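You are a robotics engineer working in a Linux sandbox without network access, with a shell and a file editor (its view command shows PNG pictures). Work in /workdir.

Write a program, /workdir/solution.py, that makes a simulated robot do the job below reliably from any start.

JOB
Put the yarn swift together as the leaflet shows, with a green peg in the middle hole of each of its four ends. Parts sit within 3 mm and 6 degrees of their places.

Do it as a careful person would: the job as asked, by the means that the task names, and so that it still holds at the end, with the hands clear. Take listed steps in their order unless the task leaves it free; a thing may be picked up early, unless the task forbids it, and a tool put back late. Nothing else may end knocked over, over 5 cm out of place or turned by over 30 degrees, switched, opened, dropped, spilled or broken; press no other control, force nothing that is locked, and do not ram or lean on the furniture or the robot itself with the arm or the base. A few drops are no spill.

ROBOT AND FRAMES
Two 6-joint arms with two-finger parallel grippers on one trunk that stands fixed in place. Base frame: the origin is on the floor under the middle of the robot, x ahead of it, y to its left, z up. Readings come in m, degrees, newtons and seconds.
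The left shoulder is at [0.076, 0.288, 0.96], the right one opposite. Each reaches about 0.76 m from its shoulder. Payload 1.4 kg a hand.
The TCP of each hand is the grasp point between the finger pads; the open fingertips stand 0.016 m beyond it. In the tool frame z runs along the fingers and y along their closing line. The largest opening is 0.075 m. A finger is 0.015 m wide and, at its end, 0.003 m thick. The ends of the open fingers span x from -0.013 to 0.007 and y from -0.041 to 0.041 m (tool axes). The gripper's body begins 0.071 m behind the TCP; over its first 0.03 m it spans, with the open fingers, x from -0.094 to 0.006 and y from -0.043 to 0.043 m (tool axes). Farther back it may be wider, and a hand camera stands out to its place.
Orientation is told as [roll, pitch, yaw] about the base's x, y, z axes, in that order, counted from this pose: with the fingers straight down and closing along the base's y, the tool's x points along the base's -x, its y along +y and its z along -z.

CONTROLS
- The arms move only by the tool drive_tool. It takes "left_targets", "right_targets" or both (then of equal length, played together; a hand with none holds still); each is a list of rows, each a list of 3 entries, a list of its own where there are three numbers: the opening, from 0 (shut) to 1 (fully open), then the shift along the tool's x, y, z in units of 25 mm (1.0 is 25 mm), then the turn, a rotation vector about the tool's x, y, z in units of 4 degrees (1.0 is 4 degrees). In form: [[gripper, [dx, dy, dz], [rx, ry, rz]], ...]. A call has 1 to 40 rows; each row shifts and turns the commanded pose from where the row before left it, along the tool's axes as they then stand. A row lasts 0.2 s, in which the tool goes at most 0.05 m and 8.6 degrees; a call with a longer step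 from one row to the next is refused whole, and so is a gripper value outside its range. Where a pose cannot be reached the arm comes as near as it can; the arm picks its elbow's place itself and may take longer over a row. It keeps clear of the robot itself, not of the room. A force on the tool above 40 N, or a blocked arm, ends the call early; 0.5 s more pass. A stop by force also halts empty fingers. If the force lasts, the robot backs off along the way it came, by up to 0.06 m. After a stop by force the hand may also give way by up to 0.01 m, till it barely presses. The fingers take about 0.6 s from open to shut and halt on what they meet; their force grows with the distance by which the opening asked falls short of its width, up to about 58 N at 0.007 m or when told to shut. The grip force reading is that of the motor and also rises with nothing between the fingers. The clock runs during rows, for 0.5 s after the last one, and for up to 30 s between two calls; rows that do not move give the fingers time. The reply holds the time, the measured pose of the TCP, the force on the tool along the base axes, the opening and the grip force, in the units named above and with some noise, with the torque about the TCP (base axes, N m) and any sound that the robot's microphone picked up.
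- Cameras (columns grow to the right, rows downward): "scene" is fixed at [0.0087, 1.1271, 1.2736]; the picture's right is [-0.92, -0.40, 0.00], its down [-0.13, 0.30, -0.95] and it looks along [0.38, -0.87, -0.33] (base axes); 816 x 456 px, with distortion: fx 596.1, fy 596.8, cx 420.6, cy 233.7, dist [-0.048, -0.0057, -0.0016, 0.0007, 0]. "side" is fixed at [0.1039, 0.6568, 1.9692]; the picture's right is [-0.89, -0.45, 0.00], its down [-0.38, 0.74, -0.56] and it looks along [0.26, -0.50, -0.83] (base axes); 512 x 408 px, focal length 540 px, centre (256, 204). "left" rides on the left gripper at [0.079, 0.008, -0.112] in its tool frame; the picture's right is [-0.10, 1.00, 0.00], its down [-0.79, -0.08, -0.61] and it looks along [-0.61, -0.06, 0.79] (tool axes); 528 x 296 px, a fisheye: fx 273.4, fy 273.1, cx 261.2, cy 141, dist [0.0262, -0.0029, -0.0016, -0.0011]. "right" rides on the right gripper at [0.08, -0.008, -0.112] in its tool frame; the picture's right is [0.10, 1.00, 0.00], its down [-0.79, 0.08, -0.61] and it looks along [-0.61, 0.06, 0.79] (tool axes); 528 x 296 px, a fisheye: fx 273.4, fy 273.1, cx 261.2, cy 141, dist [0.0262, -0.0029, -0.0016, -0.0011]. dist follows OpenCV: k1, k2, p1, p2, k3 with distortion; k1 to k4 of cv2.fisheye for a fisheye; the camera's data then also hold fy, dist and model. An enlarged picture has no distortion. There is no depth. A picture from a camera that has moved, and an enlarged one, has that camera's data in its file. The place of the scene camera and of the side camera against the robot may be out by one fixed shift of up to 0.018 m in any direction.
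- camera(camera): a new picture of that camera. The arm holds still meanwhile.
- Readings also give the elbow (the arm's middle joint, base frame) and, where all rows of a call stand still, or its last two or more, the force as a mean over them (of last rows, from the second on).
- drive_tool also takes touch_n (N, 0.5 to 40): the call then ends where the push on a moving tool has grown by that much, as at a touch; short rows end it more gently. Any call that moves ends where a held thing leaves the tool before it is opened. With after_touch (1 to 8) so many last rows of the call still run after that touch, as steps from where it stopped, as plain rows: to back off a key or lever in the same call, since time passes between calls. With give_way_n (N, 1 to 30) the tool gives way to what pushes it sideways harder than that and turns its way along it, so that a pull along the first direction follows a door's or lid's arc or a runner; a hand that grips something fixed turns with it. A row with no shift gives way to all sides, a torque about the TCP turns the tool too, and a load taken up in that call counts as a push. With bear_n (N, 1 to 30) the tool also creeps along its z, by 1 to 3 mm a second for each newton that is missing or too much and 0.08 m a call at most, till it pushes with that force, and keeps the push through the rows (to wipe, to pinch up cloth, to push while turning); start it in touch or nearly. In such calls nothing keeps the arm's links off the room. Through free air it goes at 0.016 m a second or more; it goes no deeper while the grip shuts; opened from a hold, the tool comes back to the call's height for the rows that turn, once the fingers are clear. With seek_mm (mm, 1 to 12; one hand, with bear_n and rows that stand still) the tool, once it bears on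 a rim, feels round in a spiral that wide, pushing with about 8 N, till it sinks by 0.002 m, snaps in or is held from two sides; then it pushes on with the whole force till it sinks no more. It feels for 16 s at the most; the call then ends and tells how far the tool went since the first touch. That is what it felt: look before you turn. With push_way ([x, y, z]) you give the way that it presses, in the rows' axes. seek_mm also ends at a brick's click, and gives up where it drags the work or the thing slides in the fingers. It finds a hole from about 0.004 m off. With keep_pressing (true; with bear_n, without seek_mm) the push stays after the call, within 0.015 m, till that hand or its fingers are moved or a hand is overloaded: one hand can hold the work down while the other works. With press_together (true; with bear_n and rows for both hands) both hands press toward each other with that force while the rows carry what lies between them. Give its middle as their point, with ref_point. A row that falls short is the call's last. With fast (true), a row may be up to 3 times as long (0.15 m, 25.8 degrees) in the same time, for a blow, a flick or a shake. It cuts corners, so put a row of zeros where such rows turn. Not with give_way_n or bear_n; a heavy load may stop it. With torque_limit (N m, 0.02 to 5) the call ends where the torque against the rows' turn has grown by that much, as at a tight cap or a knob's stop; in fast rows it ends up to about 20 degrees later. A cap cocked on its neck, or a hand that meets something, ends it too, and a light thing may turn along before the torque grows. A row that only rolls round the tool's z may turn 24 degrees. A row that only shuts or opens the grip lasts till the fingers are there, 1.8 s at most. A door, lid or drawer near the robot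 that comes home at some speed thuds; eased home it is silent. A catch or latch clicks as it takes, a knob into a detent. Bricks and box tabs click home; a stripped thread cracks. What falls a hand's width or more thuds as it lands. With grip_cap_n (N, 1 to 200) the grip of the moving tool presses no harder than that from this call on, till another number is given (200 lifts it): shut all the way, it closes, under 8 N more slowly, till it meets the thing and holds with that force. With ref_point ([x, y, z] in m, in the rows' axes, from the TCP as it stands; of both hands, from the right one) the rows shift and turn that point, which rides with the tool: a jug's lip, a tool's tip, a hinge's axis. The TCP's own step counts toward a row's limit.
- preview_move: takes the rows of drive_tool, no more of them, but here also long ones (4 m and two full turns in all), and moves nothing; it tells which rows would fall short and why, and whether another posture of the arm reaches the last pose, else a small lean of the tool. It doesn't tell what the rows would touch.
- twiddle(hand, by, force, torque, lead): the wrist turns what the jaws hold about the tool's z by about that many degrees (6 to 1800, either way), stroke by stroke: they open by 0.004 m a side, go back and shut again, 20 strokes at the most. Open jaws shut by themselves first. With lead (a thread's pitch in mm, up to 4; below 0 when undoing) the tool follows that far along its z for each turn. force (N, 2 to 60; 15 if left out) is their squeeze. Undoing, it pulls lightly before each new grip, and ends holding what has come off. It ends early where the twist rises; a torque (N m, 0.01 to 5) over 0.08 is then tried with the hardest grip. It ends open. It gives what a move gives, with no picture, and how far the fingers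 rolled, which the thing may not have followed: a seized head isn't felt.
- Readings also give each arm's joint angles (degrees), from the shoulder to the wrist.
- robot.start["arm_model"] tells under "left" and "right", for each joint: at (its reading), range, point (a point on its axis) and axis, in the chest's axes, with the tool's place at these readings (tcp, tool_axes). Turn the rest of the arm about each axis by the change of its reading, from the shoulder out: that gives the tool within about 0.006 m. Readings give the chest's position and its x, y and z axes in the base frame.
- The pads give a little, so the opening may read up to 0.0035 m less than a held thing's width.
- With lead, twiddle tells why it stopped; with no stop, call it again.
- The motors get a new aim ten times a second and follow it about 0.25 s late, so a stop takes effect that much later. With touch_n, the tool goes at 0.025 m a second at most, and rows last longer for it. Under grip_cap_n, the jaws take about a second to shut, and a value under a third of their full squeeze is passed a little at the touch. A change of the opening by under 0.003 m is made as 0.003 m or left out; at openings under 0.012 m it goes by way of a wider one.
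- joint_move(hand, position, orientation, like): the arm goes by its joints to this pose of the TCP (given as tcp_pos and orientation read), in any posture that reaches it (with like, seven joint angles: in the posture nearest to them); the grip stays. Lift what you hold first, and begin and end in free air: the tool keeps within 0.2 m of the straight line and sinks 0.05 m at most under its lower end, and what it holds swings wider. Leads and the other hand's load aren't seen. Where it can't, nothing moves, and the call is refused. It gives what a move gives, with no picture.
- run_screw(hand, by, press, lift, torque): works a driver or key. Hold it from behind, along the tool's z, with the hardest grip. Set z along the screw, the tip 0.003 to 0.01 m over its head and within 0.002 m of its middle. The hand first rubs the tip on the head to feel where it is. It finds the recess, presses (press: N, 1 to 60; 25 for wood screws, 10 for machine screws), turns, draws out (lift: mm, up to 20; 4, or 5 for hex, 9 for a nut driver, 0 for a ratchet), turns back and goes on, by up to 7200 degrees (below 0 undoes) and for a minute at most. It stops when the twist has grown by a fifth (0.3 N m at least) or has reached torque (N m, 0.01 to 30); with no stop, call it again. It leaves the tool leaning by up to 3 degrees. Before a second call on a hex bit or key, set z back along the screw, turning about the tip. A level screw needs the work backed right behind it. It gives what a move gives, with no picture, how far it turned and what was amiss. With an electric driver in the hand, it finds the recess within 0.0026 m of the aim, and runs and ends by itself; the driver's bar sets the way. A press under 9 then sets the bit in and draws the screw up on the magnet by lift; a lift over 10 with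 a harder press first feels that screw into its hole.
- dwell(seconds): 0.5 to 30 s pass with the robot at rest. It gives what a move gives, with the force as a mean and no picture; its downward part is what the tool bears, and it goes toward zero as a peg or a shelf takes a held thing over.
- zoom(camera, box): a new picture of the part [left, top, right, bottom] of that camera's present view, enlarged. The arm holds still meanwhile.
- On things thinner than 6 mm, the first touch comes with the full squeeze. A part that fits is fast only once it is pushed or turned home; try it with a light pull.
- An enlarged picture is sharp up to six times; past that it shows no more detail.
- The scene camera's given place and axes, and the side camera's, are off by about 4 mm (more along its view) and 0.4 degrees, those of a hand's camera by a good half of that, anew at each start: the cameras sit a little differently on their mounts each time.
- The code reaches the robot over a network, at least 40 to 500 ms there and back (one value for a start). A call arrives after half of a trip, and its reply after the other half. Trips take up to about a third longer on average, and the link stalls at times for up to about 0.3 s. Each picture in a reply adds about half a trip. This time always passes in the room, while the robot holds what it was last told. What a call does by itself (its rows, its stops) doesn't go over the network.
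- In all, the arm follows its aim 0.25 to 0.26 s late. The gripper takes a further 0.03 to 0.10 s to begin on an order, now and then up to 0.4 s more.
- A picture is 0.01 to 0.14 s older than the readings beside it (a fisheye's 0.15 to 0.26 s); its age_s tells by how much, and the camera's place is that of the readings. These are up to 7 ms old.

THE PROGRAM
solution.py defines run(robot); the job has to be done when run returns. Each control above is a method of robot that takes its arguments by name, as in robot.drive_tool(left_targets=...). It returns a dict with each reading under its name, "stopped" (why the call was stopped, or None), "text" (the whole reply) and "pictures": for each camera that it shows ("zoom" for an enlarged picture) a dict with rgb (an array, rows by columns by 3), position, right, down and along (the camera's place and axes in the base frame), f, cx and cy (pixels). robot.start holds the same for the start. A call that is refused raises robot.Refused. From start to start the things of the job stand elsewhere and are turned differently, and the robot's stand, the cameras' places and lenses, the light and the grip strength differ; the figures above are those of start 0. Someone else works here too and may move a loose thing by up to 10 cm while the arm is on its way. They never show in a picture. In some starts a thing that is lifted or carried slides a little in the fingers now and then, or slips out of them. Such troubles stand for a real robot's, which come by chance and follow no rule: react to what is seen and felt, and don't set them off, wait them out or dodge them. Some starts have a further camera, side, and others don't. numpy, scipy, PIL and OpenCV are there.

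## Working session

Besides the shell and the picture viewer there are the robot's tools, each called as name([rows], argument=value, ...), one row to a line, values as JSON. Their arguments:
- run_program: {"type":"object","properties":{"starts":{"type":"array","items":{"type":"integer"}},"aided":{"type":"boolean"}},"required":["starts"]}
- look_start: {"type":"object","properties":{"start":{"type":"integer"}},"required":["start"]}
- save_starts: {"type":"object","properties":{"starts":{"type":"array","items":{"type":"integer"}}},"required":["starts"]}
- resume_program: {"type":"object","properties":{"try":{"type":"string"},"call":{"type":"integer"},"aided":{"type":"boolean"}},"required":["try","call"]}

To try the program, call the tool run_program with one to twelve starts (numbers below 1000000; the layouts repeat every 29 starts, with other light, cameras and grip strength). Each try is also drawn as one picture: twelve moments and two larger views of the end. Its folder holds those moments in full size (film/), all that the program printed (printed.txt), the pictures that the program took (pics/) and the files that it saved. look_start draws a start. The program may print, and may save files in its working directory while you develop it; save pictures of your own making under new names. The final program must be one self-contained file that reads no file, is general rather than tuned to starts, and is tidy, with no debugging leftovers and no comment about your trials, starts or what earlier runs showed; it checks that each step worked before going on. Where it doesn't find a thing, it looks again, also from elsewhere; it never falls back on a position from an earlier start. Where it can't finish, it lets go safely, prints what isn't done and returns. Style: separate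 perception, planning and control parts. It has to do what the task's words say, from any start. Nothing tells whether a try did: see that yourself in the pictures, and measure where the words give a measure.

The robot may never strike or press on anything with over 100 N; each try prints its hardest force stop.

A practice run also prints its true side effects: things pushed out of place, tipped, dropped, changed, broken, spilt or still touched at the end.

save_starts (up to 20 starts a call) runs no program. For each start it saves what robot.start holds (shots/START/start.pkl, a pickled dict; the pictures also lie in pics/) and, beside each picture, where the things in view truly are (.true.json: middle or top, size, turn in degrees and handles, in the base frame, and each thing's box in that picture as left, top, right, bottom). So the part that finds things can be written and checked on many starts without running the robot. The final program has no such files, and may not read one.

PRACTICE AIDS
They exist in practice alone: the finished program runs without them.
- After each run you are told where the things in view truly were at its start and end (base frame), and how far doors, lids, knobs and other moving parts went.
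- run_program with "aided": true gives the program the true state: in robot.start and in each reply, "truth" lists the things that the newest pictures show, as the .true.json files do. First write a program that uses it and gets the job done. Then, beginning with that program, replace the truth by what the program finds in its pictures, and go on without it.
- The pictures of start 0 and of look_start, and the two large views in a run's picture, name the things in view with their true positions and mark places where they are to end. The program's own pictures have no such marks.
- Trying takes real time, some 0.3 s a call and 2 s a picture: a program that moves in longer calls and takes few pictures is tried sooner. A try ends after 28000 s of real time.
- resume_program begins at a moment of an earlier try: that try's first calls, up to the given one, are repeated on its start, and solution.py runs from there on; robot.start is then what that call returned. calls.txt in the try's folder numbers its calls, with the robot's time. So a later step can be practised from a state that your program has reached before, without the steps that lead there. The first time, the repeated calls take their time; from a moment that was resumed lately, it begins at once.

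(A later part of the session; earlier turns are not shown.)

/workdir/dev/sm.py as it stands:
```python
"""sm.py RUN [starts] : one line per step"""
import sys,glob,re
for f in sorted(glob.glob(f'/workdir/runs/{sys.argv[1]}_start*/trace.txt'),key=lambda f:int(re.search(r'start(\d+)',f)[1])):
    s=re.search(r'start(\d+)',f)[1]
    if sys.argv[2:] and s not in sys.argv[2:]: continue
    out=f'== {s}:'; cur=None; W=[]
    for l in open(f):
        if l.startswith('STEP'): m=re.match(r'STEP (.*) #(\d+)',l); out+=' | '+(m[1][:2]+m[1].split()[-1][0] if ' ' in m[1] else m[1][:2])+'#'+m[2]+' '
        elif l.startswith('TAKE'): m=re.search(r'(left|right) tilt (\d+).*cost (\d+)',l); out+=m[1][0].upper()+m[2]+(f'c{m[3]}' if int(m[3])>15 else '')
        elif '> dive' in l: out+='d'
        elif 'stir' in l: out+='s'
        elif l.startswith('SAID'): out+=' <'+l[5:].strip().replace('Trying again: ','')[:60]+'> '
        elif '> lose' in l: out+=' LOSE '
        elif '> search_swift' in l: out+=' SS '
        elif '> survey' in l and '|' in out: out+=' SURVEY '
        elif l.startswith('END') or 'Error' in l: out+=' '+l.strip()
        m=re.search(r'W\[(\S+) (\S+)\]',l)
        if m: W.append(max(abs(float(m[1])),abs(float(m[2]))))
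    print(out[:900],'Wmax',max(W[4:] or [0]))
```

```bash
cd /workdir && cat src/a_geometry.py
```

```text
"""Builds the yarn swift: base, cross foot, bearing disc, two arms, four pegs.

Every part is located by fitting its edge model to a hand camera's picture. The part in
the hand and the place where it belongs are measured in the same picture, so the arm's own
errors drop out. Lengths are in metres, angles in degrees unless a name says otherwise.
"""
import copy
import functools
import itertools
from dataclasses import dataclass, field, replace

import cv2
import numpy as np
from scipy.linalg import block_diag
from scipy.spatial.transform import Rotation

# ======================================================================================
# Geometry
# ======================================================================================

UP = np.array([0.0, 0.0, 1.0])
FINGERS_DOWN = np.diag([-1.0, 1.0, -1.0])


def rigid(rotation=np.eye(3), position=(0.0, 0.0, 0.0)):
    pose = np.eye(4)
    pose[:3, :3], pose[:3, 3] = rotation, position
    return pose


def inverse(pose):
    return np.linalg.inv(pose)


def carry(pose, points):
    """The points, given in the pose's frame, in the frame that the pose is given in."""
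    return np.asarray(points, float) @ pose[:3, :3].T + pose[:3, 3]


def shift(x=0.0, y=0.0, z=0.0):
    return rigid(position=(x, y, z))


def turn(axis, degrees):
    vector = np.zeros(3)
    vector["xyz".index(axis)] = np.radians(degrees)
    return rigid(cv2.Rodrigues(vector)[0])


def twist(vector):
    """The pose made of a shift (first three entries) and a rotation vector in radians."""
    return rigid(cv2.Rodrigues(np.asarray(vector[3:], float))[0], vector[:3])


def untwist(pose):
    return np.r_[pose[:3, 3], Rotation.from_matrix(pose[:3, :3]).as_rotvec()]


def swayed(pivot, vector):
    """The motion that shifts the pivot and turns about it, along the room's axes."""
    return shift(*pivot) @ twist(vector) @ shift(*-pivot)


def sway_between(first, second):
    return np.r_[second[:3, 3] - first[:3, 3], untwist(second @ inverse(first))[3:]]


def level(x, y, z, yaw=0.0):
    return shift(x, y, z) @ turn("z", yaw)


def raised(pose, height):
    return shift(z=height) @ pose


def pointing(tilt):
    """A tool frame whose fingers lean from straight down toward +x by tilt."""
    return turn("y", -tilt) @ rigid(FINGERS_DOWN)


def yaw_of(pose):
    return np.degrees(np.arctan2(pose[1, 0], pose[0, 0]))


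def lean_of(pose):
    """The angle between the pose's z axis and the vertical, either way up."""
    return np.degrees(np.arccos(min(1.0, abs(pose[2, 2]))))


def wrap(angle, period=360.0):
    return (angle + period / 2) % period - period / 2


def unit(vectors):
    vectors = np.asarray(vectors, float)
    return vectors / (np.linalg.norm(vectors, axis=-1, keepdims=True) + 1e-12)


def apart(first, second):
    """Distance and angle between two poses."""
    step = untwist(inverse(first) @ second)
    return np.linalg.norm(step[:3]), np.degrees(np.linalg.norm(step[3:]))


def spread(xy, z, lean, yaw):
    """Standard deviations of a pose, from millimetres and degrees."""
    return np.r_[np.r_[np.ones(2) * xy, z] / 1000, np.radians(np.r_[np.ones(2) * lean, yaw])]


# ======================================================================================
# The robot
# ======================================================================================

ARM_ROOT = {"left": np.array([0.06, 0.3, 0.96]), "right": np.array([0.06, -0.3, 0.96])}
SHOULDER_OUT, UPPER_ARM, FOREARM, WRIST_DROP = 0.02, 0.264, (0.245, 0.06), 0.074
TCP_FROM_WRIST = np.array([-0.044, 0.0, -0.1662])
CAMERA_PLACE = np.array([0.079, 0.0, -0.112])   # in the tool frame
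JOINT_RANGE = np.array([[-140, 140], [-48, 118], [16, 175], [-88, 88], [-88, 88], [-118, 118]])
JOINT_STIFFNESS = np.array([160, 160, 160, 30, 30, 30])     # newton metres a radian
JOINT_PLAY = np.array([0.08, 0.33, 0.13, 0.1, 0.12, 0.06])  # by which friction makes a joint trail its aim
FULL_OPENING = 0.075


def forward(side, joints):
    """The tool pose at these joint angles: swing, shoulder, elbow, pitch, roll, twist."""
    swing, shoulder, elbow, pitch, roll, spin = joints
    return (level(*ARM_ROOT[side], swing) @ shift(SHOULDER_OUT) @ turn("y", shoulder)
            @ shift(z=UPPER_ARM) @ turn("y", elbow - 90) @ shift(FOREARM[0], 0, FOREARM[1])
            @ turn("y", pitch - 90) @ shift(z=-WRIST_DROP) @ turn("x", roll) @ turn("z", spin)
            @ rigid(FINGERS_DOWN, TCP_FROM_WRIST))


def joints_of(side, poses):
    """Joint angles for one or many tool poses, and how far each is from a stretched arm."""
    hand = poses[..., :3, :3] @ FINGERS_DOWN
    wrist = poses[..., :3, 3] - hand @ TCP_FROM_WRIST - ARM_ROOT[side]
    swing = np.arctan2(wrist[..., 1], wrist[..., 0])
    c, s = np.cos(swing), np.sin(swing)
    outward = c[..., None] * hand[..., 0, :] + s[..., None] * hand[..., 1, :]
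    across = c[..., None] * hand[..., 1, :] - s[..., None] * hand[..., 0, :]
    slope = np.arctan2(outward[..., 2], hand[..., 2, 2])
    roll = np.arcsin(np.clip(-across[..., 2], -1, 1))
    spin = np.arctan2(across[..., 0], across[..., 1])
    out = np.hypot(wrist[..., 0], wrist[..., 1]) - SHOULDER_OUT + WRIST_DROP * np.sin(slope)
    up = wrist[..., 2] + WRIST_DROP * np.cos(slope)
    span, forearm = np.hypot(out, up), np.hypot(*FOREARM)
    bend = np.arccos(np.clip((span**2 - UPPER_ARM**2 - forearm**2) / (2 * UPPER_ARM * forearm), -1, 1))
    shoulder = np.arctan2(out, up) - np.arctan2(forearm * np.sin(bend), UPPER_ARM + forearm * np.cos(bend))
    elbow = bend + np.arctan2(FOREARM[1], FOREARM[0])
    joints = np.stack([swing, shoulder, elbow, np.pi + slope - shoulder - elbow, roll, spin], axis=-1)
    return np.degrees(joints), UPPER_ARM + forearm - span


class ArmModel:
    """An arm's kinematics and its errors (degrees and millimetres), as far as its camera has revealed them.

    Joint offsets and shifts of tool and base last; a small sway of the tool comes and goes with the posture.
    """
    OFFSETS, TOOL, BASE, SWAY = slice(0, 6), slice(6, 9), slice(9, 12), slice(12, 18)

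    def __init__(self, side):
        self.side, self.errors = side, np.zeros(18)

    def _parts(self, errors):
        sway = twist(errors[self.SWAY] * spread(1, 1, 1, 1))
        return errors[self.OFFSETS], shift(*errors[self.TOOL] / 1000), sway[:3, :3], sway[:3, 3] + errors[self.BASE] / 1000

    def true_pose(self, read, change=0.0):
        offsets, tool, rotation, displacement = self._parts(self.errors + change)
        pose = forward(self.side, joints_of(self.side, read)[0] + offsets) @ tool
        return rigid(rotation @ pose[:3, :3], pose[:3, 3] + displacement)

    def read_joints(self, poses):
        offsets, tool, rotation, displacement = self._parts(self.errors)
        poses = np.array(poses)
        poses[..., :3, :3], poses[..., :3, 3] = rotation.T @ poses[..., :3, :3], poses[..., :3, 3] - displacement
        joints, slack = joints_of(self.side, poses @ inverse(tool))
        return joints - offsets, slack

    def read_pose(self, pose):
        return forward(self.side, self.read_joints(pose)[0])

    def joint_errors(self, read):
        """By how much the true joint angles differ from their readings at this pose."""
        return joints_of(self.side, self.true_pose(read))[0] - joints_of(self.side, read)[0]

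    def margin(self, poses):
        """The room left at each pose, true or as read: degrees to a joint's stop, or millimetres of stretch."""
        joints, slack = (np.array(both) for both in zip(self.read_joints(poses), joints_of(self.side, poses)))
        room = np.minimum(joints - JOINT_RANGE[:, 0], JOINT_RANGE[:, 1] - joints)
        return np.minimum(room.min(axis=-1), 1000 * slack).min(axis=0)

    def sensitivity(self, read):
        """How the tool's true pose changes with each of the errors."""
        pose, steps = self.true_pose(read), np.eye(len(self.errors))
        return np.array([sway_between(pose, self.true_pose(read, 0.01 * step)) / 0.01 for step in steps]).T


# A finger's cross-sections along the tool's z: (z, rear x, front x, thickness).
FINGER_SECTIONS = [(0.016, -0.013, 0.005, 0.003), (0.0, -0.022, 0.006, 0.007),
                   (-0.02, -0.036, 0.006, 0.014), (-0.058, -0.08, 0.006, 0.029),
                   (-0.075, -0.094, 0.006, 0.029)]
PALM = ((-0.094, -0.048, -0.2), (0.006, 0.048, -0.064))


def corners(low, high):
    return np.array(list(itertools.product(*zip(low, high))), float)


def gripper_hulls(opening):
    """Convex pieces of the gripper in the tool frame, each as its corner points."""
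    hulls = [corners(*PALM)]
    for sign in (-1, 1):
        rings = [[(x, sign * (opening / 2 + y), z) for x in (rear, front) for y in (0, thick)]
                 for z, rear, front, thick in FINGER_SECTIONS]
        hulls += [np.array(a + b) for a, b in zip(rings, rings[1:])]
    return hulls


def gripper_points(opening):
    """Points on the fingers, and on the palm, wrist and camera, in the tool frame."""
    z, rear, front, thick = np.array(FINGER_SECTIONS[::-1]).T
    fingers = [(x, sign * (opening / 2 + y), height)
               for height in np.arange(0.016, -0.07, -0.006) for sign in (-1, 1)
               for x in np.linspace(np.interp(height, z, rear), np.interp(height, z, front), 5)
               for y in (0, np.interp(height, z, thick))]
    palm = itertools.product(np.linspace(-0.094, 0.006, 7), np.linspace(-0.048, 0.048, 7),
                             np.linspace(-0.27, -0.064, 10))
    camera = itertools.product(np.linspace(0.02, 0.096, 6), (-0.022, 0, 0.022), (-0.128, -0.112, -0.096))
    return np.array(fingers), np.array(list(palm) + list(camera))


# ======================================================================================
# The parts
# ======================================================================================

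TABLE = 0.74
BAR_WIDTH, BAR_HEIGHT, NOTCH_WIDTH, NOTCH_BEVEL = 0.034, 0.018, 0.0346, 0.0015
FOOT_LENGTH, ARM_LENGTH = 0.24, 0.32
BORE_RADIUS, HOLE_RADIUS, HOLE_OFFSETS = 0.0053, 0.005, (0.07, 0.105, 0.14)
PIN_RADIUS, PIN_TOP, PIN_BEVEL = 0.005, 0.051, 0.002
DISC_RADIUS, DISC_HEIGHT, DISC_BEVEL = 0.024, 0.012, 0.001
PEG_RADIUS, PEG_LENGTH, TENON_RADIUS, TENON_LENGTH = 0.0079, 0.085, 0.0048, 0.017
BOARD_SIZE, RAIL_TOP, SOCKET_TOP = (0.33, 0.25, 0.006), 0.014, 0.024

WOOD, DARK, GREEN, SHADED, WHITE, SLATE, STEEL = range(7)
EDGE = np.dtype([("point", float, 3), ("tangent", float, 3), ("face", float, 3),
                 ("other_face", float, 3), ("colour", int), ("hole", bool), ("kind", int)])


def edge_samples(points, tangents, face, other_face, colour, hole=False):
    """Points along an edge between two faces; edges between like faces are of one kind."""
    samples = np.zeros(len(points), EDGE)
    for name, value in zip(EDGE.names, (points, tangents, face, other_face, colour, hole)):
        samples[name] = value
    samples["kind"] = hash((colour, *np.round(np.r_[samples["face"][0], samples["other_face"][0]], 2)))
    return samples


def straight_edge(start, end, face, other_face, colour, spacing=0.002):
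    start, run = np.asarray(start, float), np.subtract(end, start)
    count = max(1, round(np.linalg.norm(run) / spacing))
    shares = (np.arange(count)[:, None] + 0.5) / count
    return edge_samples(start + shares * run, unit(run), face, other_face, colour)


def round_edge(centre, radius, face, other_face, colour, hole=False):
    """A circle about z; each of its two faces is given as (radial, axial) normal."""
    count = int(np.clip(radius / (0.00015 if colour in (GREEN, SHADED) else 0.00025), 20, 72))
    angles = (np.arange(count) + 0.5) * 2 * np.pi / count
    radial = np.c_[np.cos(angles), np.sin(angles), 0 * angles]
    normals = [unit(out * radial + up * UP) for out, up in (face, other_face)]
    return edge_samples(centre + radius * radial, np.cross(UP, radial), *normals, colour, hole)


def hole_rims(x, radius, bottom, top, colour):
    return [round_edge((x, 0, z), radius, (0, way), (-1, 0), colour, hole=True)
            for z, way in ((bottom, -1), (top, 1))]


@dataclass(eq=False)
class Shape:
    """Sharp edges, and the solids (boxes, and cylinders about z) that a part is made of."""
    colour: int
    edges: np.ndarray
    boxes: list = field(default_factory=list)        # (low corner, high corner)
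    cylinders: list = field(default_factory=list)    # (radius, bottom, top, colour)

    def bounds(self):
        return self.edges["point"].min(axis=0), self.edges["point"].max(axis=0)

    def outline(self, eye):
        """The edges, with the lines at which the cylinders curve out of sight."""
        pieces, distance = [self.edges], np.hypot(eye[0], eye[1])
        toward = unit([eye[0], eye[1], 0.0])
        for (radius, bottom, top, colour), sign in itertools.product(self.cylinders, (-1, 1)):
            if distance > radius:
                share = radius / distance
                out = share * toward + sign * np.sqrt(1 - share**2) * np.cross(UP, toward)
                pieces.append(straight_edge(radius * out + bottom * UP, radius * out + top * UP,
                                            unit(out + 0.2 * toward), unit(out - 0.2 * toward),
                                            colour, spacing=0.001))
        return np.concatenate(pieces)

    def distance(self, points):
        """How far each point is from the part; below zero inside it."""
        gaps = [np.maximum(low - points, points - high) for low, high in self.boxes]
        gaps += [np.c_[np.hypot(points[:, 0], points[:, 1]) - radius,
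                       np.maximum(bottom - points[:, 2], points[:, 2] - top)]
                 for radius, bottom, top, _ in self.cylinders]
        return np.min([np.linalg.norm(np.maximum(gap, 0), axis=1) + np.minimum(gap.max(axis=1), 0)
                       for gap in gaps], axis=0)

    def hides(self, points, eye):
        """Whether the sight line from each point to the eye passes through the part."""
        rays = eye - points
        rays[abs(rays) < 1e-9] = 1e-9
        hidden = np.zeros(len(points), bool)
        for low, high in self.boxes:
            a, b = (low - points) / rays, (high - points) / rays
            enter, leave = np.minimum(a, b).max(axis=1), np.maximum(a, b).min(axis=1)
            hidden |= (leave > np.maximum(enter, 0)) & (enter < 1)
        for radius, bottom, top, _ in self.cylinders:
            square = (rays[:, :2]**2).sum(axis=1)
            middle = -(points[:, :2] * rays[:, :2]).sum(axis=1) / square
            half = middle**2 - ((points[:, :2]**2).sum(axis=1) - radius**2) / square
            root = np.sqrt(np.maximum(half, 0))
            a, b = (bottom - points[:, 2]) / rays[:, 2], (top - points[:, 2]) / rays[:, 2]
            enter = np.maximum(middle - root, np.minimum(a, b))
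            leave = np.minimum(middle + root, np.maximum(a, b))
            hidden |= (half > 0) & (leave > np.maximum(enter, 0)) & (enter < 1)
        return hidden


def bar_shape(length, colour, notch_up, holes=(), pin=False):
    """A bar along x with a half-lap notch; the origin is the middle of the notch's floor."""
    w, h, n, b = BAR_WIDTH / 2, BAR_HEIGHT / 2, NOTCH_WIDTH / 2, NOTCH_BEVEL
    way, end = (1 if notch_up else -1), length / 2
    half = [(end, -h), (end, h), (n + b, h), (n, h - b), (n, 0)]
    profile = np.array([(x, 0, way * z) for x, z in half + [(-x, z) for x, z in half[::-1]]])
    runs = np.roll(profile, -1, axis=0) - profile
    normals = way * unit(np.cross((0, 1, 0), runs))
    edges, side = [], np.array([0, w, 0])
    for i, (point, run, normal) in enumerate(zip(profile, runs, normals)):
        edges += [straight_edge(point + s * side, point + run + s * side, normal, (0, s, 0), colour)
                  for s in (-1, 1)]
        if point[2] != 0:
            edges.append(straight_edge(point - side, point + side, normals[i - 1], normal, colour))
    for x in holes:
        edges += hole_rims(x, HOLE_RADIUS, -h, h, colour) + hole_rims(-x, HOLE_RADIUS, -h, h, colour)
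    cylinders = []
    if pin:
        cylinders = [(PIN_RADIUS, 0.0, PIN_TOP - PIN_BEVEL, STEEL)]
        edges += [round_edge((0, 0, PIN_TOP - PIN_BEVEL), PIN_RADIUS, (1, 1), (1, 0), STEEL),
                  round_edge((0, 0, PIN_TOP), PIN_RADIUS - PIN_BEVEL, (0, 1), (1, 1), STEEL)]
    else:
        edges += hole_rims(0.0, BORE_RADIUS, *sorted((0.0, -way * h)), colour)
    blocks = [(-end, end, -h, 0), (n + b, end, 0, h), (-end, -n - b, 0, h),
              (n, n + b, 0, h - b), (-n - b, -n, 0, h - b)]
    boxes = [(np.array([x0, -w, min(way * z0, way * z1)]), np.array([x1, w, max(way * z0, way * z1)]))
             for x0, x1, z0, z1 in blocks]
    return Shape(colour, np.concatenate(edges), boxes, cylinders)


def disc_shape():
    """The bearing disc about z; the origin is its middle."""
    h, b, edges = DISC_HEIGHT / 2, DISC_BEVEL, []
    for way in (-1, 1):
        edges += [round_edge((0, 0, way * h), DISC_RADIUS - b, (0, way), (1, way), WHITE),
                  round_edge((0, 0, way * (h - b)), DISC_RADIUS, (1, way), (1, 0), WHITE),
                  round_edge((0, 0, way * (h - b)), BORE_RADIUS, (0, way), (-1, 0), WHITE, hole=True)]
    return Shape(WHITE, np.concatenate(edges), cylinders=[(DISC_RADIUS, b - h, h - b, WHITE)])


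def peg_shape(tenon):
    """A peg along z; the origin is the middle of its shoulder, with the tenon below."""
    b, tip, top = 0.001, 0.0015, SHADED if tenon else GREEN     # a peg in the hand has its top in the shade
    edges = [round_edge((0, 0, PEG_LENGTH), PEG_RADIUS - b, (0, 1), (1, 1), top),
             round_edge((0, 0, PEG_LENGTH - b), PEG_RADIUS, (1, 1), (1, 0), top),
             round_edge((0, 0, 0), PEG_RADIUS, (0, -1), (1, 0), GREEN)]
    cylinders = [(PEG_RADIUS, 0.0, PEG_LENGTH - b, GREEN)]
    if tenon:
        edges += [round_edge((0, 0, tip - TENON_LENGTH), TENON_RADIUS, (1, -1), (1, 0), WOOD),
                  round_edge((0, 0, -TENON_LENGTH), TENON_RADIUS - tip, (0, -1), (1, -1), WOOD)]
        cylinders.append((TENON_RADIUS, tip - TENON_LENGTH, 0.0, WOOD))
    return Shape(GREEN, np.concatenate(edges), cylinders=cylinders)


def board_shape():
    """The slate-coloured top of a parts board; the origin is its middle."""
    x, y = BOARD_SIZE[0] / 2, BOARD_SIZE[1] / 2
    ring = np.array([(x, y, 0), (-x, y, 0), (-x, -y, 0), (x, -y, 0)])
    edges = [straight_edge(a, b, UP, unit(0.1 * unit(a + b) - UP), SLATE, spacing=0.005)
             for a, b in zip(ring, np.roll(ring, -1, axis=0))]
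    return Shape(SLATE, np.concatenate(edges), [(np.array([-x, -y, -BOARD_SIZE[2]]), np.array([x, y, -0.001]))])


BASE = bar_shape(FOOT_LENGTH, DARK, True, pin=True)
FOOT = bar_shape(FOOT_LENGTH, DARK, False)
LOWER_ARM = bar_shape(ARM_LENGTH, WOOD, True, HOLE_OFFSETS)
UPPER_ARM_BAR = bar_shape(ARM_LENGTH, WOOD, False, HOLE_OFFSETS)
DISC, BOARD = disc_shape(), board_shape()
PEG, SEATED_PEG = peg_shape(tenon=True), peg_shape(tenon=False)
LYING = turn("y", 90)   # lays a peg on its side, with its top toward +x
SOCKET = Shape(SLATE, SEATED_PEG.edges, cylinders=[(0.01, BOARD_SIZE[2] - SOCKET_TOP, 0.0, SLATE)])
HAND = Shape(SLATE, SEATED_PEG.edges, [    # with room to spare
    (np.subtract(low, 0.025), np.add(high, 0.025)) for low, high in (
        ((-0.094, -0.048, -0.27), PALM[1]), ((0.0, -0.022, -0.128), (0.096, 0.022, -0.096)),
        ((-0.04, -0.015, -0.064), (0.0, 0.015, 0.0)))])
PEGS_SWEEP = Shape(GREEN, SEATED_PEG.edges, cylinders=[(HOLE_OFFSETS[1] + PEG_RADIUS, 0.0, PEG_LENGTH, GREEN)])
```

run_program(starts=[14,34,40,42,16,17], aided=true)

```text
start 14: the program ran to its end; ended at 632 s after 464 calls; force stops 0; side effects: swift peg on the floor; picture: runs/036_start14/film.png
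truly, at the start (base frame, m): swift base middle [0.497, 0.041, 0.77], turned -12.0 degrees; dark cross foot middle [0.495, 0.349, 0.763], turned 2.0 degrees; bearing disc middle [0.669, -0.235, 0.752], turned -48.0 degrees; swift arm middle [0.492, 0.429, 0.763], turned 2.0 degrees; swift arm middle [0.489, 0.509, 0.763], turned 2.0 degrees; green yarn peg middle [0.41, -0.138, 0.798], turned -92.0 degrees; green yarn peg middle [0.407, -0.238, 0.798], turned -92.0 degrees; green yarn peg middle [0.51, -0.141, 0.798], turned -92.0 degrees; green yarn peg middle [0.507, -0.241, 0.798], turned -92.0 degrees; swift peg board middle [0.508, -0.201, 0.752], turned -92.0 degrees; swift bar board middle [0.492, 0.429, 0.747], turned -88.0 degrees; closet door middle [0.377, -0.616, 1.056], slid to 0.88 (shut 0.0, open 0.88)
truly, at the end (base frame, m): swift base middle [0.454, 0.059, 0.77], turned 0.0 degrees; dark cross foot middle [0.454, 0.059, 0.749], turned -90.0 degrees; bearing disc middle [0.454, 0.058, 0.764], turned -63.0 degrees; swift arm middle [0.454, 0.059, 0.779], turned -1.0 degrees; swift arm middle [0.454, 0.059, 0.779], turned -91.0 degrees; green yarn peg middle [0.559, 0.057, 0.822], turned -63.0 degrees; green yarn peg middle [0.011, -0.56, 0.008], turned -125.0 degrees; green yarn peg middle [0.456, 0.164, 0.822], turned -56.0 degrees; green yarn peg middle [0.514, -0.235, 0.798], turned -91.0 degrees; closet door middle [0.377, -0.616, 1.056], slid to 0.88 (shut 0.0, open 0.88); swift bar board middle [0.492, 0.429, 0.747], turned -88.0 degrees; swift peg board middle [0.515, -0.195, 0.752], turned -93.0 degrees
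truly, parts that move: closet door slides from 0 (shut) to 880 (open) mm: 880 at the start, 880 to 880 on the way, 880 at the end
Not finished: the second peg would not go in.

start 34: the program ran to its end; ended at 648 s after 503 calls; force stops 0; side effects: none; picture: runs/036_start34/film.png
truly, at the start (base frame, m): swift base middle [0.483, -0.217, 0.77], turned -175.0 degrees; dark cross foot middle [0.481, 0.141, 0.763], turned -7.0 degrees; bearing disc middle [0.761, -0.443, 0.746], turned 76.0 degrees; swift arm middle [0.491, 0.221, 0.763], turned -7.0 degrees; swift arm middle [0.5, 0.3, 0.763], turned -7.0 degrees; green yarn peg middle [0.396, -0.332, 0.798], turned -93.0 degrees; green yarn peg middle [0.39, -0.432, 0.798], turned -93.0 degrees; green yarn peg middle [0.496, -0.337, 0.798], turned -93.0 degrees; green yarn peg middle [0.49, -0.437, 0.798], turned -93.0 degrees; swift peg board middle [0.493, -0.397, 0.752], turned -93.0 degrees; swift bar board middle [0.491, 0.221, 0.747], turned -97.0 degrees
truly, at the end (base frame, m): swift base middle [0.432, -0.057, 0.77], turned -165.0 degrees; dark cross foot middle [0.432, -0.057, 0.749], turned -75.0 degrees; bearing disc middle [0.432, -0.056, 0.764], turned 135.0 degrees; swift arm middle [0.432, -0.057, 0.779], turned 14.0 degrees; swift arm middle [0.432, -0.057, 0.779], turned -75.0 degrees; green yarn peg middle [0.406, 0.045, 0.822], turned -51.0 degrees; green yarn peg middle [0.393, -0.43, 0.798], turned -33.0 degrees; green yarn peg middle [0.534, -0.031, 0.822], turned -65.0 degrees; green yarn peg middle [0.493, -0.436, 0.798], turned -94.0 degrees; swift peg board middle [0.495, -0.396, 0.752], turned -93.0 degrees; swift bar board middle [0.491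, 0.221, 0.747], turned -97.0 degrees
truly, parts that move: closet door slides from 0 (shut) to 880 (open) mm: 880 at the start, 880 to 880 on the way, 880 at the end
Trying again: the base is not where it was.
Not finished: the fourth peg would not go in.

start 40: the program ran to its end; ended at 2356 s after 960 calls; force stops 0; side effects: none; picture: runs/036_start40/film.png
truly, at the start (base frame, m): swift base middle [0.575, -0.043, 0.77], turned -118.0 degrees; dark cross foot middle [0.569, 0.204, 0.763], turned 4.0 degrees; bearing disc middle [0.775, -0.391, 0.746], turned 41.0 degrees; swift arm middle [0.563, 0.283, 0.763], turned 4.0 degrees; swift arm middle [0.558, 0.363, 0.763], turned 4.0 degrees; green yarn peg middle [0.442, -0.311, 0.798], turned -92.0 degrees; green yarn peg middle [0.439, -0.411, 0.798], turned -92.0 degrees; green yarn peg middle [0.542, -0.315, 0.798], turned -92.0 degrees; green yarn peg middle [0.539, -0.415, 0.798], turned -92.0 degrees; closet door middle [0.427, -0.766, 1.056], slid to 0.88 (shut 0.0, open 0.88); swift bar board middle [0.563, 0.283, 0.747], turned -86.0 degrees; swift peg board middle [0.54, -0.375, 0.752], turned -92.0 degrees
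truly, at the end (base frame, m): swift base middle [0.503, -0.04, 0.77], turned -165.0 degrees; dark cross foot middle [0.502, -0.04, 0.749], turned -75.0 degrees; bearing disc middle [0.502, -0.04, 0.764], turned 106.0 degrees; swift arm middle [0.503, -0.04, 0.779], turned 15.0 degrees; swift arm middle [0.503, -0.04, 0.779], turned -75.0 degrees; green yarn peg middle [0.475, 0.062, 0.822], turned -55.0 degrees; green yarn peg middle [0.437, -0.412, 0.798], turned -91.0 degrees; green yarn peg middle [0.401, -0.068, 0.822], turned -58.0 degrees; green yarn peg middle [0.537, -0.415, 0.798], turned -92.0 degrees; swift peg board middle [0.538, -0.375, 0.752], turned -92.0 degrees; swift bar board middle [0.563, 0.283, 0.747], turned -86.0 degrees
truly, parts that move: closet door slides from 0 (shut) to 880 (open) mm: 880 at the start, 880 to 880 on the way, 880 at the end
Trying again: the hand did not get to the second peg.
Trying again: the hand did not get to the second peg.
Trying again: the hand did not get to the second peg.
Trying again: the hand did not get to the second peg.
Trying again: the hand did not get to the second peg.
Trying again: the hand did not get to the second peg.
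Trying again: the hand did not get to the second peg.
Trying again: the hand did not get to the second peg.
Trying again: the hand did not get to the second peg.
Trying again: the hand did not get to the second peg.
Trying again: the hand did not get to the second peg.
Trying again: the hand did not get to the second peg.
Not finished: the first peg does not sit in its place.

start 42: the program ran to its end; ended at 1025 s after 779 calls; force stops 0; side effects: none; picture: runs/036_start42/film.png
truly, at the start (base frame, m): swift base middle [0.446, 0.01, 0.77], turned 0.0 degrees; dark cross foot middle [0.488, 0.238, 0.763], turned 2.0 degrees; bearing disc middle [0.609, -0.168, 0.749], turned -88.0 degrees; swift arm middle [0.469, 0.337, 0.763], turned -173.0 degrees; swift arm middle [0.483, 0.398, 0.763], turned 2.0 degrees; green yarn peg middle [0.417, -0.242, 0.798], turned -93.0 degrees; green yarn peg middle [0.412, -0.342, 0.798], turned -93.0 degrees; green yarn peg middle [0.517, -0.247, 0.798], turned -93.0 degrees; green yarn peg middle [0.512, -0.347, 0.798], turned -93.0 degrees; swift peg board middle [0.514, -0.307, 0.752], turned -93.0 degrees; swift bar board middle [0.486, 0.318, 0.747], turned -88.0 degrees
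truly, at the end (base frame, m): swift base middle [0.447, 0.012, 0.77], turned 0.0 degrees; dark cross foot middle [0.447, 0.012, 0.749], turned -90.0 degrees; bearing disc middle [0.448, 0.013, 0.764], turned -58.0 degrees; swift arm middle [0.448, 0.012, 0.779], turned 180.0 degrees; swift arm middle [0.448, 0.012, 0.779], turned -90.0 degrees; green yarn peg middle [0.448, 0.117, 0.822], turned -54.0 degrees; green yarn peg middle [0.553, 0.012, 0.822], turned -66.0 degrees; green yarn peg middle [0.343, 0.013, 0.822], turned -58.0 degrees; green yarn peg middle [0.512, -0.348, 0.798], turned -104.0 degrees; swift bar board middle [0.486, 0.318, 0.747], turned -88.0 degrees; swift peg board middle [0.514, -0.308, 0.752], turned -93.0 degrees; closet door middle [0.377, -0.716, 1.056], slid to 0.88 (shut 0.0, open 0.88)
truly, parts that move: closet door slides from 0 (shut) to 880 (open) mm: 880 at the start, 880 to 880 on the way, 880 at the end
Trying again: the hand did not get to the fourth peg.
Trying again: the hand did not get to the fourth peg.
Trying again: the hand did not get to the fourth peg.
Trying again: the hand did not get to the fourth peg.
Trying again: the hand did not get to the fourth peg.
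Trying again: the hand did not get to the fourth peg.
Trying again: the hand did not get to the fourth peg.
Trying again: the hand did not get to the fourth peg.
Trying again: the hand did not get to the fourth peg.
Trying again: the hand did not get to the fourth peg.
Trying again: the hand did not get to the fourth peg.
Trying again: the hand did not get to the fourth peg.
Not finished: the second peg does not sit in its place.

start 16: the program ran to its end; ended at 607 s after 389 calls; force stops 0; side effects: none; picture: runs/036_start16/film.png
truly, at the start (base frame, m): swift base middle [0.466, 0.01, 0.77], turned -158.0 degrees; dark cross foot middle [0.402, 0.288, 0.763], turned 5.0 degrees; bearing disc middle [0.549, -0.11, 0.746], turned 18.0 degrees; swift arm middle [0.503, 0.375, 0.762], turned -1.0 degrees; swift arm middle [0.389, 0.448, 0.763], turned 5.0 degrees; green yarn peg middle [0.305, -0.205, 0.798], turned -90.0 degrees; green yarn peg middle [0.305, -0.305, 0.798], turned -90.0 degrees; green yarn peg middle [0.405, -0.205, 0.798], turned -90.0 degrees; green yarn peg middle [0.405, -0.305, 0.798], turned -90.0 degrees; swift peg board middle [0.405, -0.265, 0.752], turned -90.0 degrees; swift bar board middle [0.396, 0.368, 0.747], turned -85.0 degrees; yarn swift leaflet middle [0.756, 0.045, 0.873], turned -98.0 degrees
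truly, at the end (base frame, m): swift base middle [0.345, 0.014, 0.77], turned 90.0 degrees; dark cross foot middle [0.345, 0.014, 0.749], turned 0.0 degrees; bearing disc middle [0.345, 0.015, 0.764], turned 20.0 degrees; swift arm middle [0.345, 0.014, 0.779], turned -90.0 degrees; swift arm middle [0.345, 0.014, 0.779], turned 0.0 degrees; green yarn peg middle [0.24, 0.014, 0.822], turned -42.0 degrees; green yarn peg middle [0.345, -0.091, 0.822], turned -43.0 degrees; green yarn peg middle [0.344, 0.119, 0.822], turned -44.0 degrees; green yarn peg middle [0.45, 0.014, 0.822], turned -50.0 degrees; swift bar board middle [0.396, 0.368, 0.747], turned -85.0 degrees; swift peg board middle [0.404, -0.266, 0.752], turned -90.0 degrees; closet door middle [0.277, -0.666, 1.056], slid to 0.88 (shut 0.0, open 0.88)
truly, parts that move: closet door slides from 0 (shut) to 880 (open) mm: 880 at the start, 880 to 880 on the way, 880 at the end
Trying again: the base is not where it was.
The yarn swift is together.

start 17: the program ran to its end; ended at 806 s after 478 calls; force stops 0; side effects: none; picture: runs/036_start17/film.png
truly, at the start (base frame, m): swift base middle [0.598, 0.077, 0.77], turned -75.0 degrees; dark cross foot middle [0.528, 0.355, 0.763], turned 14.0 degrees; bearing disc middle [0.655, -0.209, 0.752], turned 101.0 degrees; swift arm middle [0.508, 0.433, 0.763], turned 14.0 degrees; swift arm middle [0.488, 0.51, 0.763], turned 14.0 degrees; green yarn peg middle [0.396, -0.145, 0.798], turned -93.0 degrees; green yarn peg middle [0.39, -0.245, 0.798], turned -93.0 degrees; green yarn peg middle [0.496, -0.151, 0.798], turned -93.0 degrees; green yarn peg middle [0.49, -0.251, 0.798], turned -93.0 degrees; closet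 door middle [0.377, -0.616, 1.056], slid to 0.88 (shut 0.0, open 0.88); swift bar board middle [0.508, 0.433, 0.747], turned -76.0 degrees; swift peg board middle [0.492, -0.211, 0.752], turned -93.0 degrees
truly, at the end (base frame, m): swift base middle [0.446, 0.063, 0.77], turned 1.0 degrees; dark cross foot middle [0.446, 0.063, 0.749], turned -89.0 degrees; bearing disc middle [0.446, 0.063, 0.764], turned -152.0 degrees; swift arm middle [0.447, 0.063, 0.779], turned 1.0 degrees; swift arm middle [0.447, 0.063, 0.779], turned -90.0 degrees; green yarn peg middle [0.552, 0.065, 0.822], turned -56.0 degrees; green yarn peg middle [0.389, -0.245, 0.798], turned -83.0 degrees; green yarn peg middle [0.446, 0.168, 0.822], turned -60.0 degrees; green yarn peg middle [0.488, -0.251, 0.798], turned -93.0 degrees; closet door middle [0.377, -0.616, 1.056], slid to 0.88 (shut 0.0, open 0.88); swift bar board middle [0.508, 0.433, 0.747], turned -76.0 degrees; swift peg board middle [0.491, -0.211, 0.752], turned -93.0 degrees
truly, parts that move: closet door slides from 0 (shut) to 880 (open) mm: 880 at the start, 880 to 880 on the way, 880 at the end
Not finished: the fourth peg would not go in.
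```

```bash
cd /workdir && python3 dev/sm.py 036
```

```text
== 14: | ba#18 L15 | crf#43 L25d | di#70 R42L15c19d | loa#132 L15d | upa#165 L15d | fop#191 L35 | thp#230 R42 | sep#274 R20 <Not finished: the second peg would not go in.>  END real 1211s cpu 101s calls 464 Wmax 5.0
== 16: | ba#12 R15 LOSE  <the base is not where it was.> L15 | crf#40 L15dssd | di#103 R22c21d | loa#142 L15d | upa#174 L15d | fip#208 R10 | sep#245 R20 | fop#279 R10 | thp#324 R20 <The yarn swift is together.>  END real 1064s cpu 66s calls 389 Wmax 4.0
== 17: | ba#15 L35 | crf#35 L15d | di#67 R47c133R5c103L15c19d | loa#135 L15ds | upa#171 L15d | sep#199 L35 | fip#248 R42 | fop#288 R20 <Not finished: the fourth peg would not go in.>  END real 1496s cpu 100s calls 478 Wmax 6.0
== 34: | ba#21 R15 LOSE  <the base is not where it was.> R15 | crf#47 L15ds | di#84  LOSE R42R15c20d | loa#150 L25ds | upa#198 L15d | sep#232 R20 | thp#275 R28 | fop#313 R10 <Not finished: the fourth peg would not go in.>  END real 1187s cpu 94s calls 503 Wmax 4.0
== 40: | ba#21 R25 | crf#44 L25dss | di#93  LOSE R47c35R22c22d | loa#164 L35dd | upa#202 L25d | thp#240 R20 | sep#283 R28 | fip#326 R20 <the hand did not get to the second peg.>  <the hand did not get to the second peg.>  <the hand did not get to the second peg.>  <the hand did not get to the second peg.>  <the hand did not get to the second peg.>  <the hand did not get to the second peg.>  <the hand did not get to the second peg.>  <the hand did not get to the second peg.>  <the hand did not get to the second peg.>  <the hand did not get to the second peg.>  <the hand did not get to the second peg.>  <the hand did not get to the second peg.>  <Not finished: the first peg does not sit in its place.>  END real 2811s cpu 124s calls 960 Wmax 4.0
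== 42: | ba#12  | crf#12 L15d | di#37 R28c22d | loa#70 L15ds | upa#107 L25ds | fop#140 R35 | thp#190 R20 | fip#230 R35 | sep#284 R20 <the hand did not get to the fourth peg.>  <the hand did not get to the fourth peg.>  <the hand did not get to the fourth peg.>  <the hand did not get to the fourth peg.>  <the hand did not get to the fourth peg.>  <the hand did not get to the fourth peg.>  <the hand did not get to the fourth peg.>  <the hand did not get to the fourth peg.>  <the hand did not get to the fourth peg.>  <the hand did not get to the fourth peg.>  <the hand did not get to the fourth peg.>  <the hand did not get to the fourth peg.>  <Not finished: the second peg does not sit in its place.>  END real 1563s cpu 102s calls 779 Wmax 5.0
```

```bash
cd /workdir && cat dev/tr.sh && cat dev/z_debug.py && cat dev/rat.py
```

```text
#!/bin/sh
# tr.sh START [from-pattern] : newest trace of a start
f=$(ls -d /workdir/runs/*_start$1 | tail -1)/trace.txt
sed -n "/${2:-.}/,\$p" $f | grep -v -E "^ +(nudge|jaw)" | cut -c1-${3:-150}


# ---- development tracing (not part of the final program)
import pickle as _pickle, time as _time, traceback as _tb, io as _io, base64 as _b64, zlib as _zl
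_LOG = open("trace.txt", "w")
_REC, _LOOKS = [], {}
_STATE = dict(call=0, t=0.0, last={})
def _p(*a): print(*a, file=_LOG, flush=True)
def _f(v, n=1): return "[" + " ".join(f"{x:.{n}f}" for x in np.ravel(v)) + "]"
def _d(a, b):
    e = untwist(inverse(a) @ b); return _f(e[:3] * 1000) + _f(np.degrees(e[3:]))
class _Robot:
    def __init__(self, robot): self._r, self.start, self.Refused = robot, robot.start, robot.Refused
    def __getattr__(self, name):
        def call(**kw):
            r = getattr(self._r, name)(**kw)
            _STATE["call"] += 1; _STATE["t"] = r.get("time_s", _STATE["t"]); _STATE["last"] = r
            keep = {k: v for k, v in r.items() if k not in ("pictures", "text", "arm_model")}
            keep["pictures"] = {c: {k: v for k, v in p.items() if k != "rgb"} for c, p in (r.get("pictures") or {}).items()}
            _REC.append((name, kw, keep))
            for line in r.get("text", "").splitlines():
                if "sound" in line or "heard" in line or "stopped" in line or "short" in line: _p("   !!", _STATE["call"], line[:200])
            return r
        return call
def _dumps(obj):
    names = {id(v): k for k, v in globals().items() if isinstance(v, Shape) or isinstance(v, type) and v.__module__ == Shape.__module__}
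    class P(_pickle.Pickler):
        def persistent_id(s, o): return "robot" if isinstance(o, _Robot) else names.get(id(o))
    f = _io.BytesIO(); P(f, 4).dump(obj); return _zl.compress(f.getvalue())
def _loads(blob, robot):
    class U(_pickle.Unpickler):
        def persistent_load(s, k): return robot if k == "robot" else globals()[k]
    return U(_io.BytesIO(_zl.decompress(blob))).load()
def _wrap(cls, name, before=None, after=None):
    inner = getattr(cls, name)
    def outer(self, *a, **k):
        if before: before(self, *a, **k)
        out = inner(self, *a, **k)
        if after: after(self, out, *a, **k)
        return out
    setattr(cls, name, outer)
_SHORT = {"one board": "B1", "other board": "B2", "base": "ba", "cross foot": "ft", "lower arm": "lo", "upper arm": "up", "disc": "di",
          "first peg": "p1", "second peg": "p2", "third peg": "p3", "fourth peg": "p4"}
_TRUE = {"base": "swift base", "cross foot": "dark cross foot", "disc": "bearing disc", "lower arm": "swift arm", "upper arm": "swift arm"}
def _off(name, item):
    c = [t["centre"][:2] for t in _STATE["last"].get("truth") or [] if t["name"].endswith(_TRUE.get(name) or ("yarn peg" if "peg" in name else "board"))]
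    return min((item.place[:2] - np.array(x) for x in c), key=np.linalg.norm) * 1000 if c else None
def _mis(self, step):
    m = Misfit.of(self.scene.things[step.name], self.seat(step))
    return f"h{1000 * m.height:.1f} m{_f(1000 * (turn('z', 180 - yaw_of(self.hand.pose))[:2, :2] @ m.miss))} l{m.lean:.1f} t{m.twist:.1f}"
def _looked(self, seen, *a, **k):
    th, step = self.scene.things, _STATE.get("step")
    s = " ".join(f"{_SHORT.get(n, n)}{min(99, th[n].support * 100):.0f}" for n in th if n in seen)
    offs = [o for o in (_off(n, th[n]) for n in seen) if o is not None]
    if offs: s += " W" + _f(np.median(offs, axis=0), 0)
    if step and step.name in seen and self.scene.swift is not None:
        if self.load or k.get("unsure"): s += " " + _mis(self, step)
        if self.load and step.name in PEGS: s += f" above{1000 * Misfit.of(th[step.name], self.level_seat(step)).height:.1f}"
        if self.load and apart(self.load.pose, inverse(self.load.plan.grip.tool))[1] > 2.5: s += " hand" + _d(inverse(self.load.plan.grip.tool), self.load.pose)
        if not self.load and not k.get("unsure") and "plan" in _STATE: s += " grasp" + _d(th[step.name].pose, self.hand.pose @ inverse(_STATE["plan"].grip.tool))
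    if "lower arm" in self.scene.built and abs(self.scene.spin) > 1: s += f" spin{self.scene.spin:.1f}"
    if k.get("swift_lost"): s += " SWIFT" + _f(self.scene.swift[:2, 3], 3) + f"y{yaw_of(self.scene.swift):.0f}"
    if k.get("missing"):
        s += "\n      " + " ".join(f"{_SHORT[n]}{_f(th[n].place, 3)}y{yaw_of(th[n].pose):.0f}l{lean_of(th[n].pose):.1f}" for n in k["missing"] if n in th)
    _p(f"  #{_STATE['call']} {self.hand.side[0]} {s}")
def _looking(self, *a, **k): _LOOKS[_STATE["call"] + 1] = _dumps((self, a, k, _STATE.get("step")))
_wrap(Workplace, "look", before=_looking, after=_looked)
def _taking(self, name, plan, *a, **k):
    _STATE["plan"] = plan
    _p(f"TAKE {name} #{_STATE['call']} t={_STATE['t']} {plan.side} tilt {lean_of(plan.grip.tool):.0f} x{plan.grip.tool[0,3]*1000:.0f} spins {plan.spin} {plan.seat_spin} cost {plan.cost:.0f} at {_f(self.scene.things[name].place, 3)}")
_wrap(Builder, "take", before=_taking)
def _performing(self, step):
    _STATE.update(step=step); _STATE.pop("plan", None)
    if step.name not in self.scene.built:
        _LOOKS[-_STATE["call"]] = _dumps((self, (), {}, step))
        _p(f"STEP {step.name} #{_STATE['call']} seat {_f(self.seat(step)[:3,3],3)} yaw {yaw_of(self.seat(step)):.0f} errors", *[_f(a.errors[:6]) + _f(a.errors[9:12], 0) for a in self.arms])
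_wrap(Builder, "perform", before=_performing)
for _n in ("search", "search_swift", "survey", "dive", "sink", "plug_in", "let_go", "recover", "lose", "drag", "set_down", "steady"):
    _wrap(Builder, _n, before=lambda self, *a, _n=_n, **k: _p("   >", _n, *[_f(1000 * (x[:3, 3] if x.ndim == 2 else x)) if isinstance(x, np.ndarray) else _f(1000 * x.way) + _f(lean_of(x.tool)) if isinstance(x, Drag) else x for x in a if not isinstance(x, Step)]))
_wrap(Hand, "stir", after=lambda self, out, r: _p(f"    stir {1000 * r:.1f}"))
_wrap(Hand, "press", after=lambda self, out, point, force: _p(f"    press {force:.0f}"))
_wrap(Hand, "nudge", after=lambda self, out, *a, **k: _p(f"     nudge err{_f((self.pose - a[0])[:3, 3] * 1000)} lag{_f(self.lag[:3] * 1000)} F{_f(_STATE['last'][self.side + '_force'], 0)} w{self.opening*1000:.1f}"))
_wrap(Hand, "set_opening", after=lambda self, out, o: _p(f"     jaw {o*1000:.0f} -> {self.opening*1000:.1f}"))
def print(*a, _print=print, **k):
    _print(*a, **k)
    if "file" not in k: _p("SAID", *a)
_run, _RESUME = run, None
def run(robot):
    t0 = _time.time(); wrapped = _Robot(robot)
    if _RESUME:
        state = _loads(_b64.b64decode(_RESUME), wrapped)[0]
        Builder.__init__ = lambda self, robot: vars(self).update(vars(state))
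        vars(state).setdefault("helper", None); vars(state.scene).setdefault("helper", [])
    try: _run(wrapped)
    except Exception:
        _p(_tb.format_exc()); raise
    finally:
        _p(f"END real {_time.time() - t0:.0f}s cpu {_time.process_time():.0f}s calls {_STATE['call']}")
        _pickle.dump(dict(start=robot.start, calls=_REC, looks=_LOOKS), open("rec.pkl", "wb"))
"""rat.py START from to : compact view of the swift's true state per call, beside the trace"""
from relook import *
import re
R=Run(folder_of(sys.argv[1])); tr={}
pend=[]
for line in open(R.folder+'/trace.txt'):
    m=re.match(r'  #(\d+) ',line)
    if m:
        h=re.search(r' h-?\d.*',line); tr[int(m[1])]=(' '.join(pend),h[0][:60] if h else ''); pend=[]
    elif re.match(r' +(>|stir|press|jaw)|STEP|TAKE|SAID',line): pend.append(' '.join(line.split()[:3]).replace('> ',''))
for n in range(int(sys.argv[2]),min(int(sys.argv[3]),len(R.calls))+1):
    c=R.calls[n-1]; T=R.truth(n)
    b=[t for t in T if t['name'].endswith('base')]
    if not b: continue
    b=b[0]; o=np.array(b['centre'])
    arms=[t for t in T if t['name'].endswith('swift arm')]
    pegs=[t for t in T if 'yarn peg' in t['name'] and np.linalg.norm((t['centre']-o)[:2])<0.2]
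    pegs.sort(key=lambda t:np.arctan2(*(t['centre']-o)[1::-1]))
    F=c[2].get('left_force') if 'left_targets' in c[1] else c[2].get('right_force') if 'right_targets' in c[1] else None
    print(n,c[0][0],'%6s'%(c[2].get('time_s') or ''),'b%d,%d'%tuple(np.round(o[:2]*1000)),' '.join('a%d/%d/%d'%(round(t['centre'][2]*1000)-779,t['yaw'],min(t['tilt'],180-t['tilt'])) for t in arms),
       ' '.join('p%d/%d/%d'%(round(t['centre'][2]*1000)-822,t['yaw'],t['tilt']) for t in pegs), *tr.get(n,''))
```

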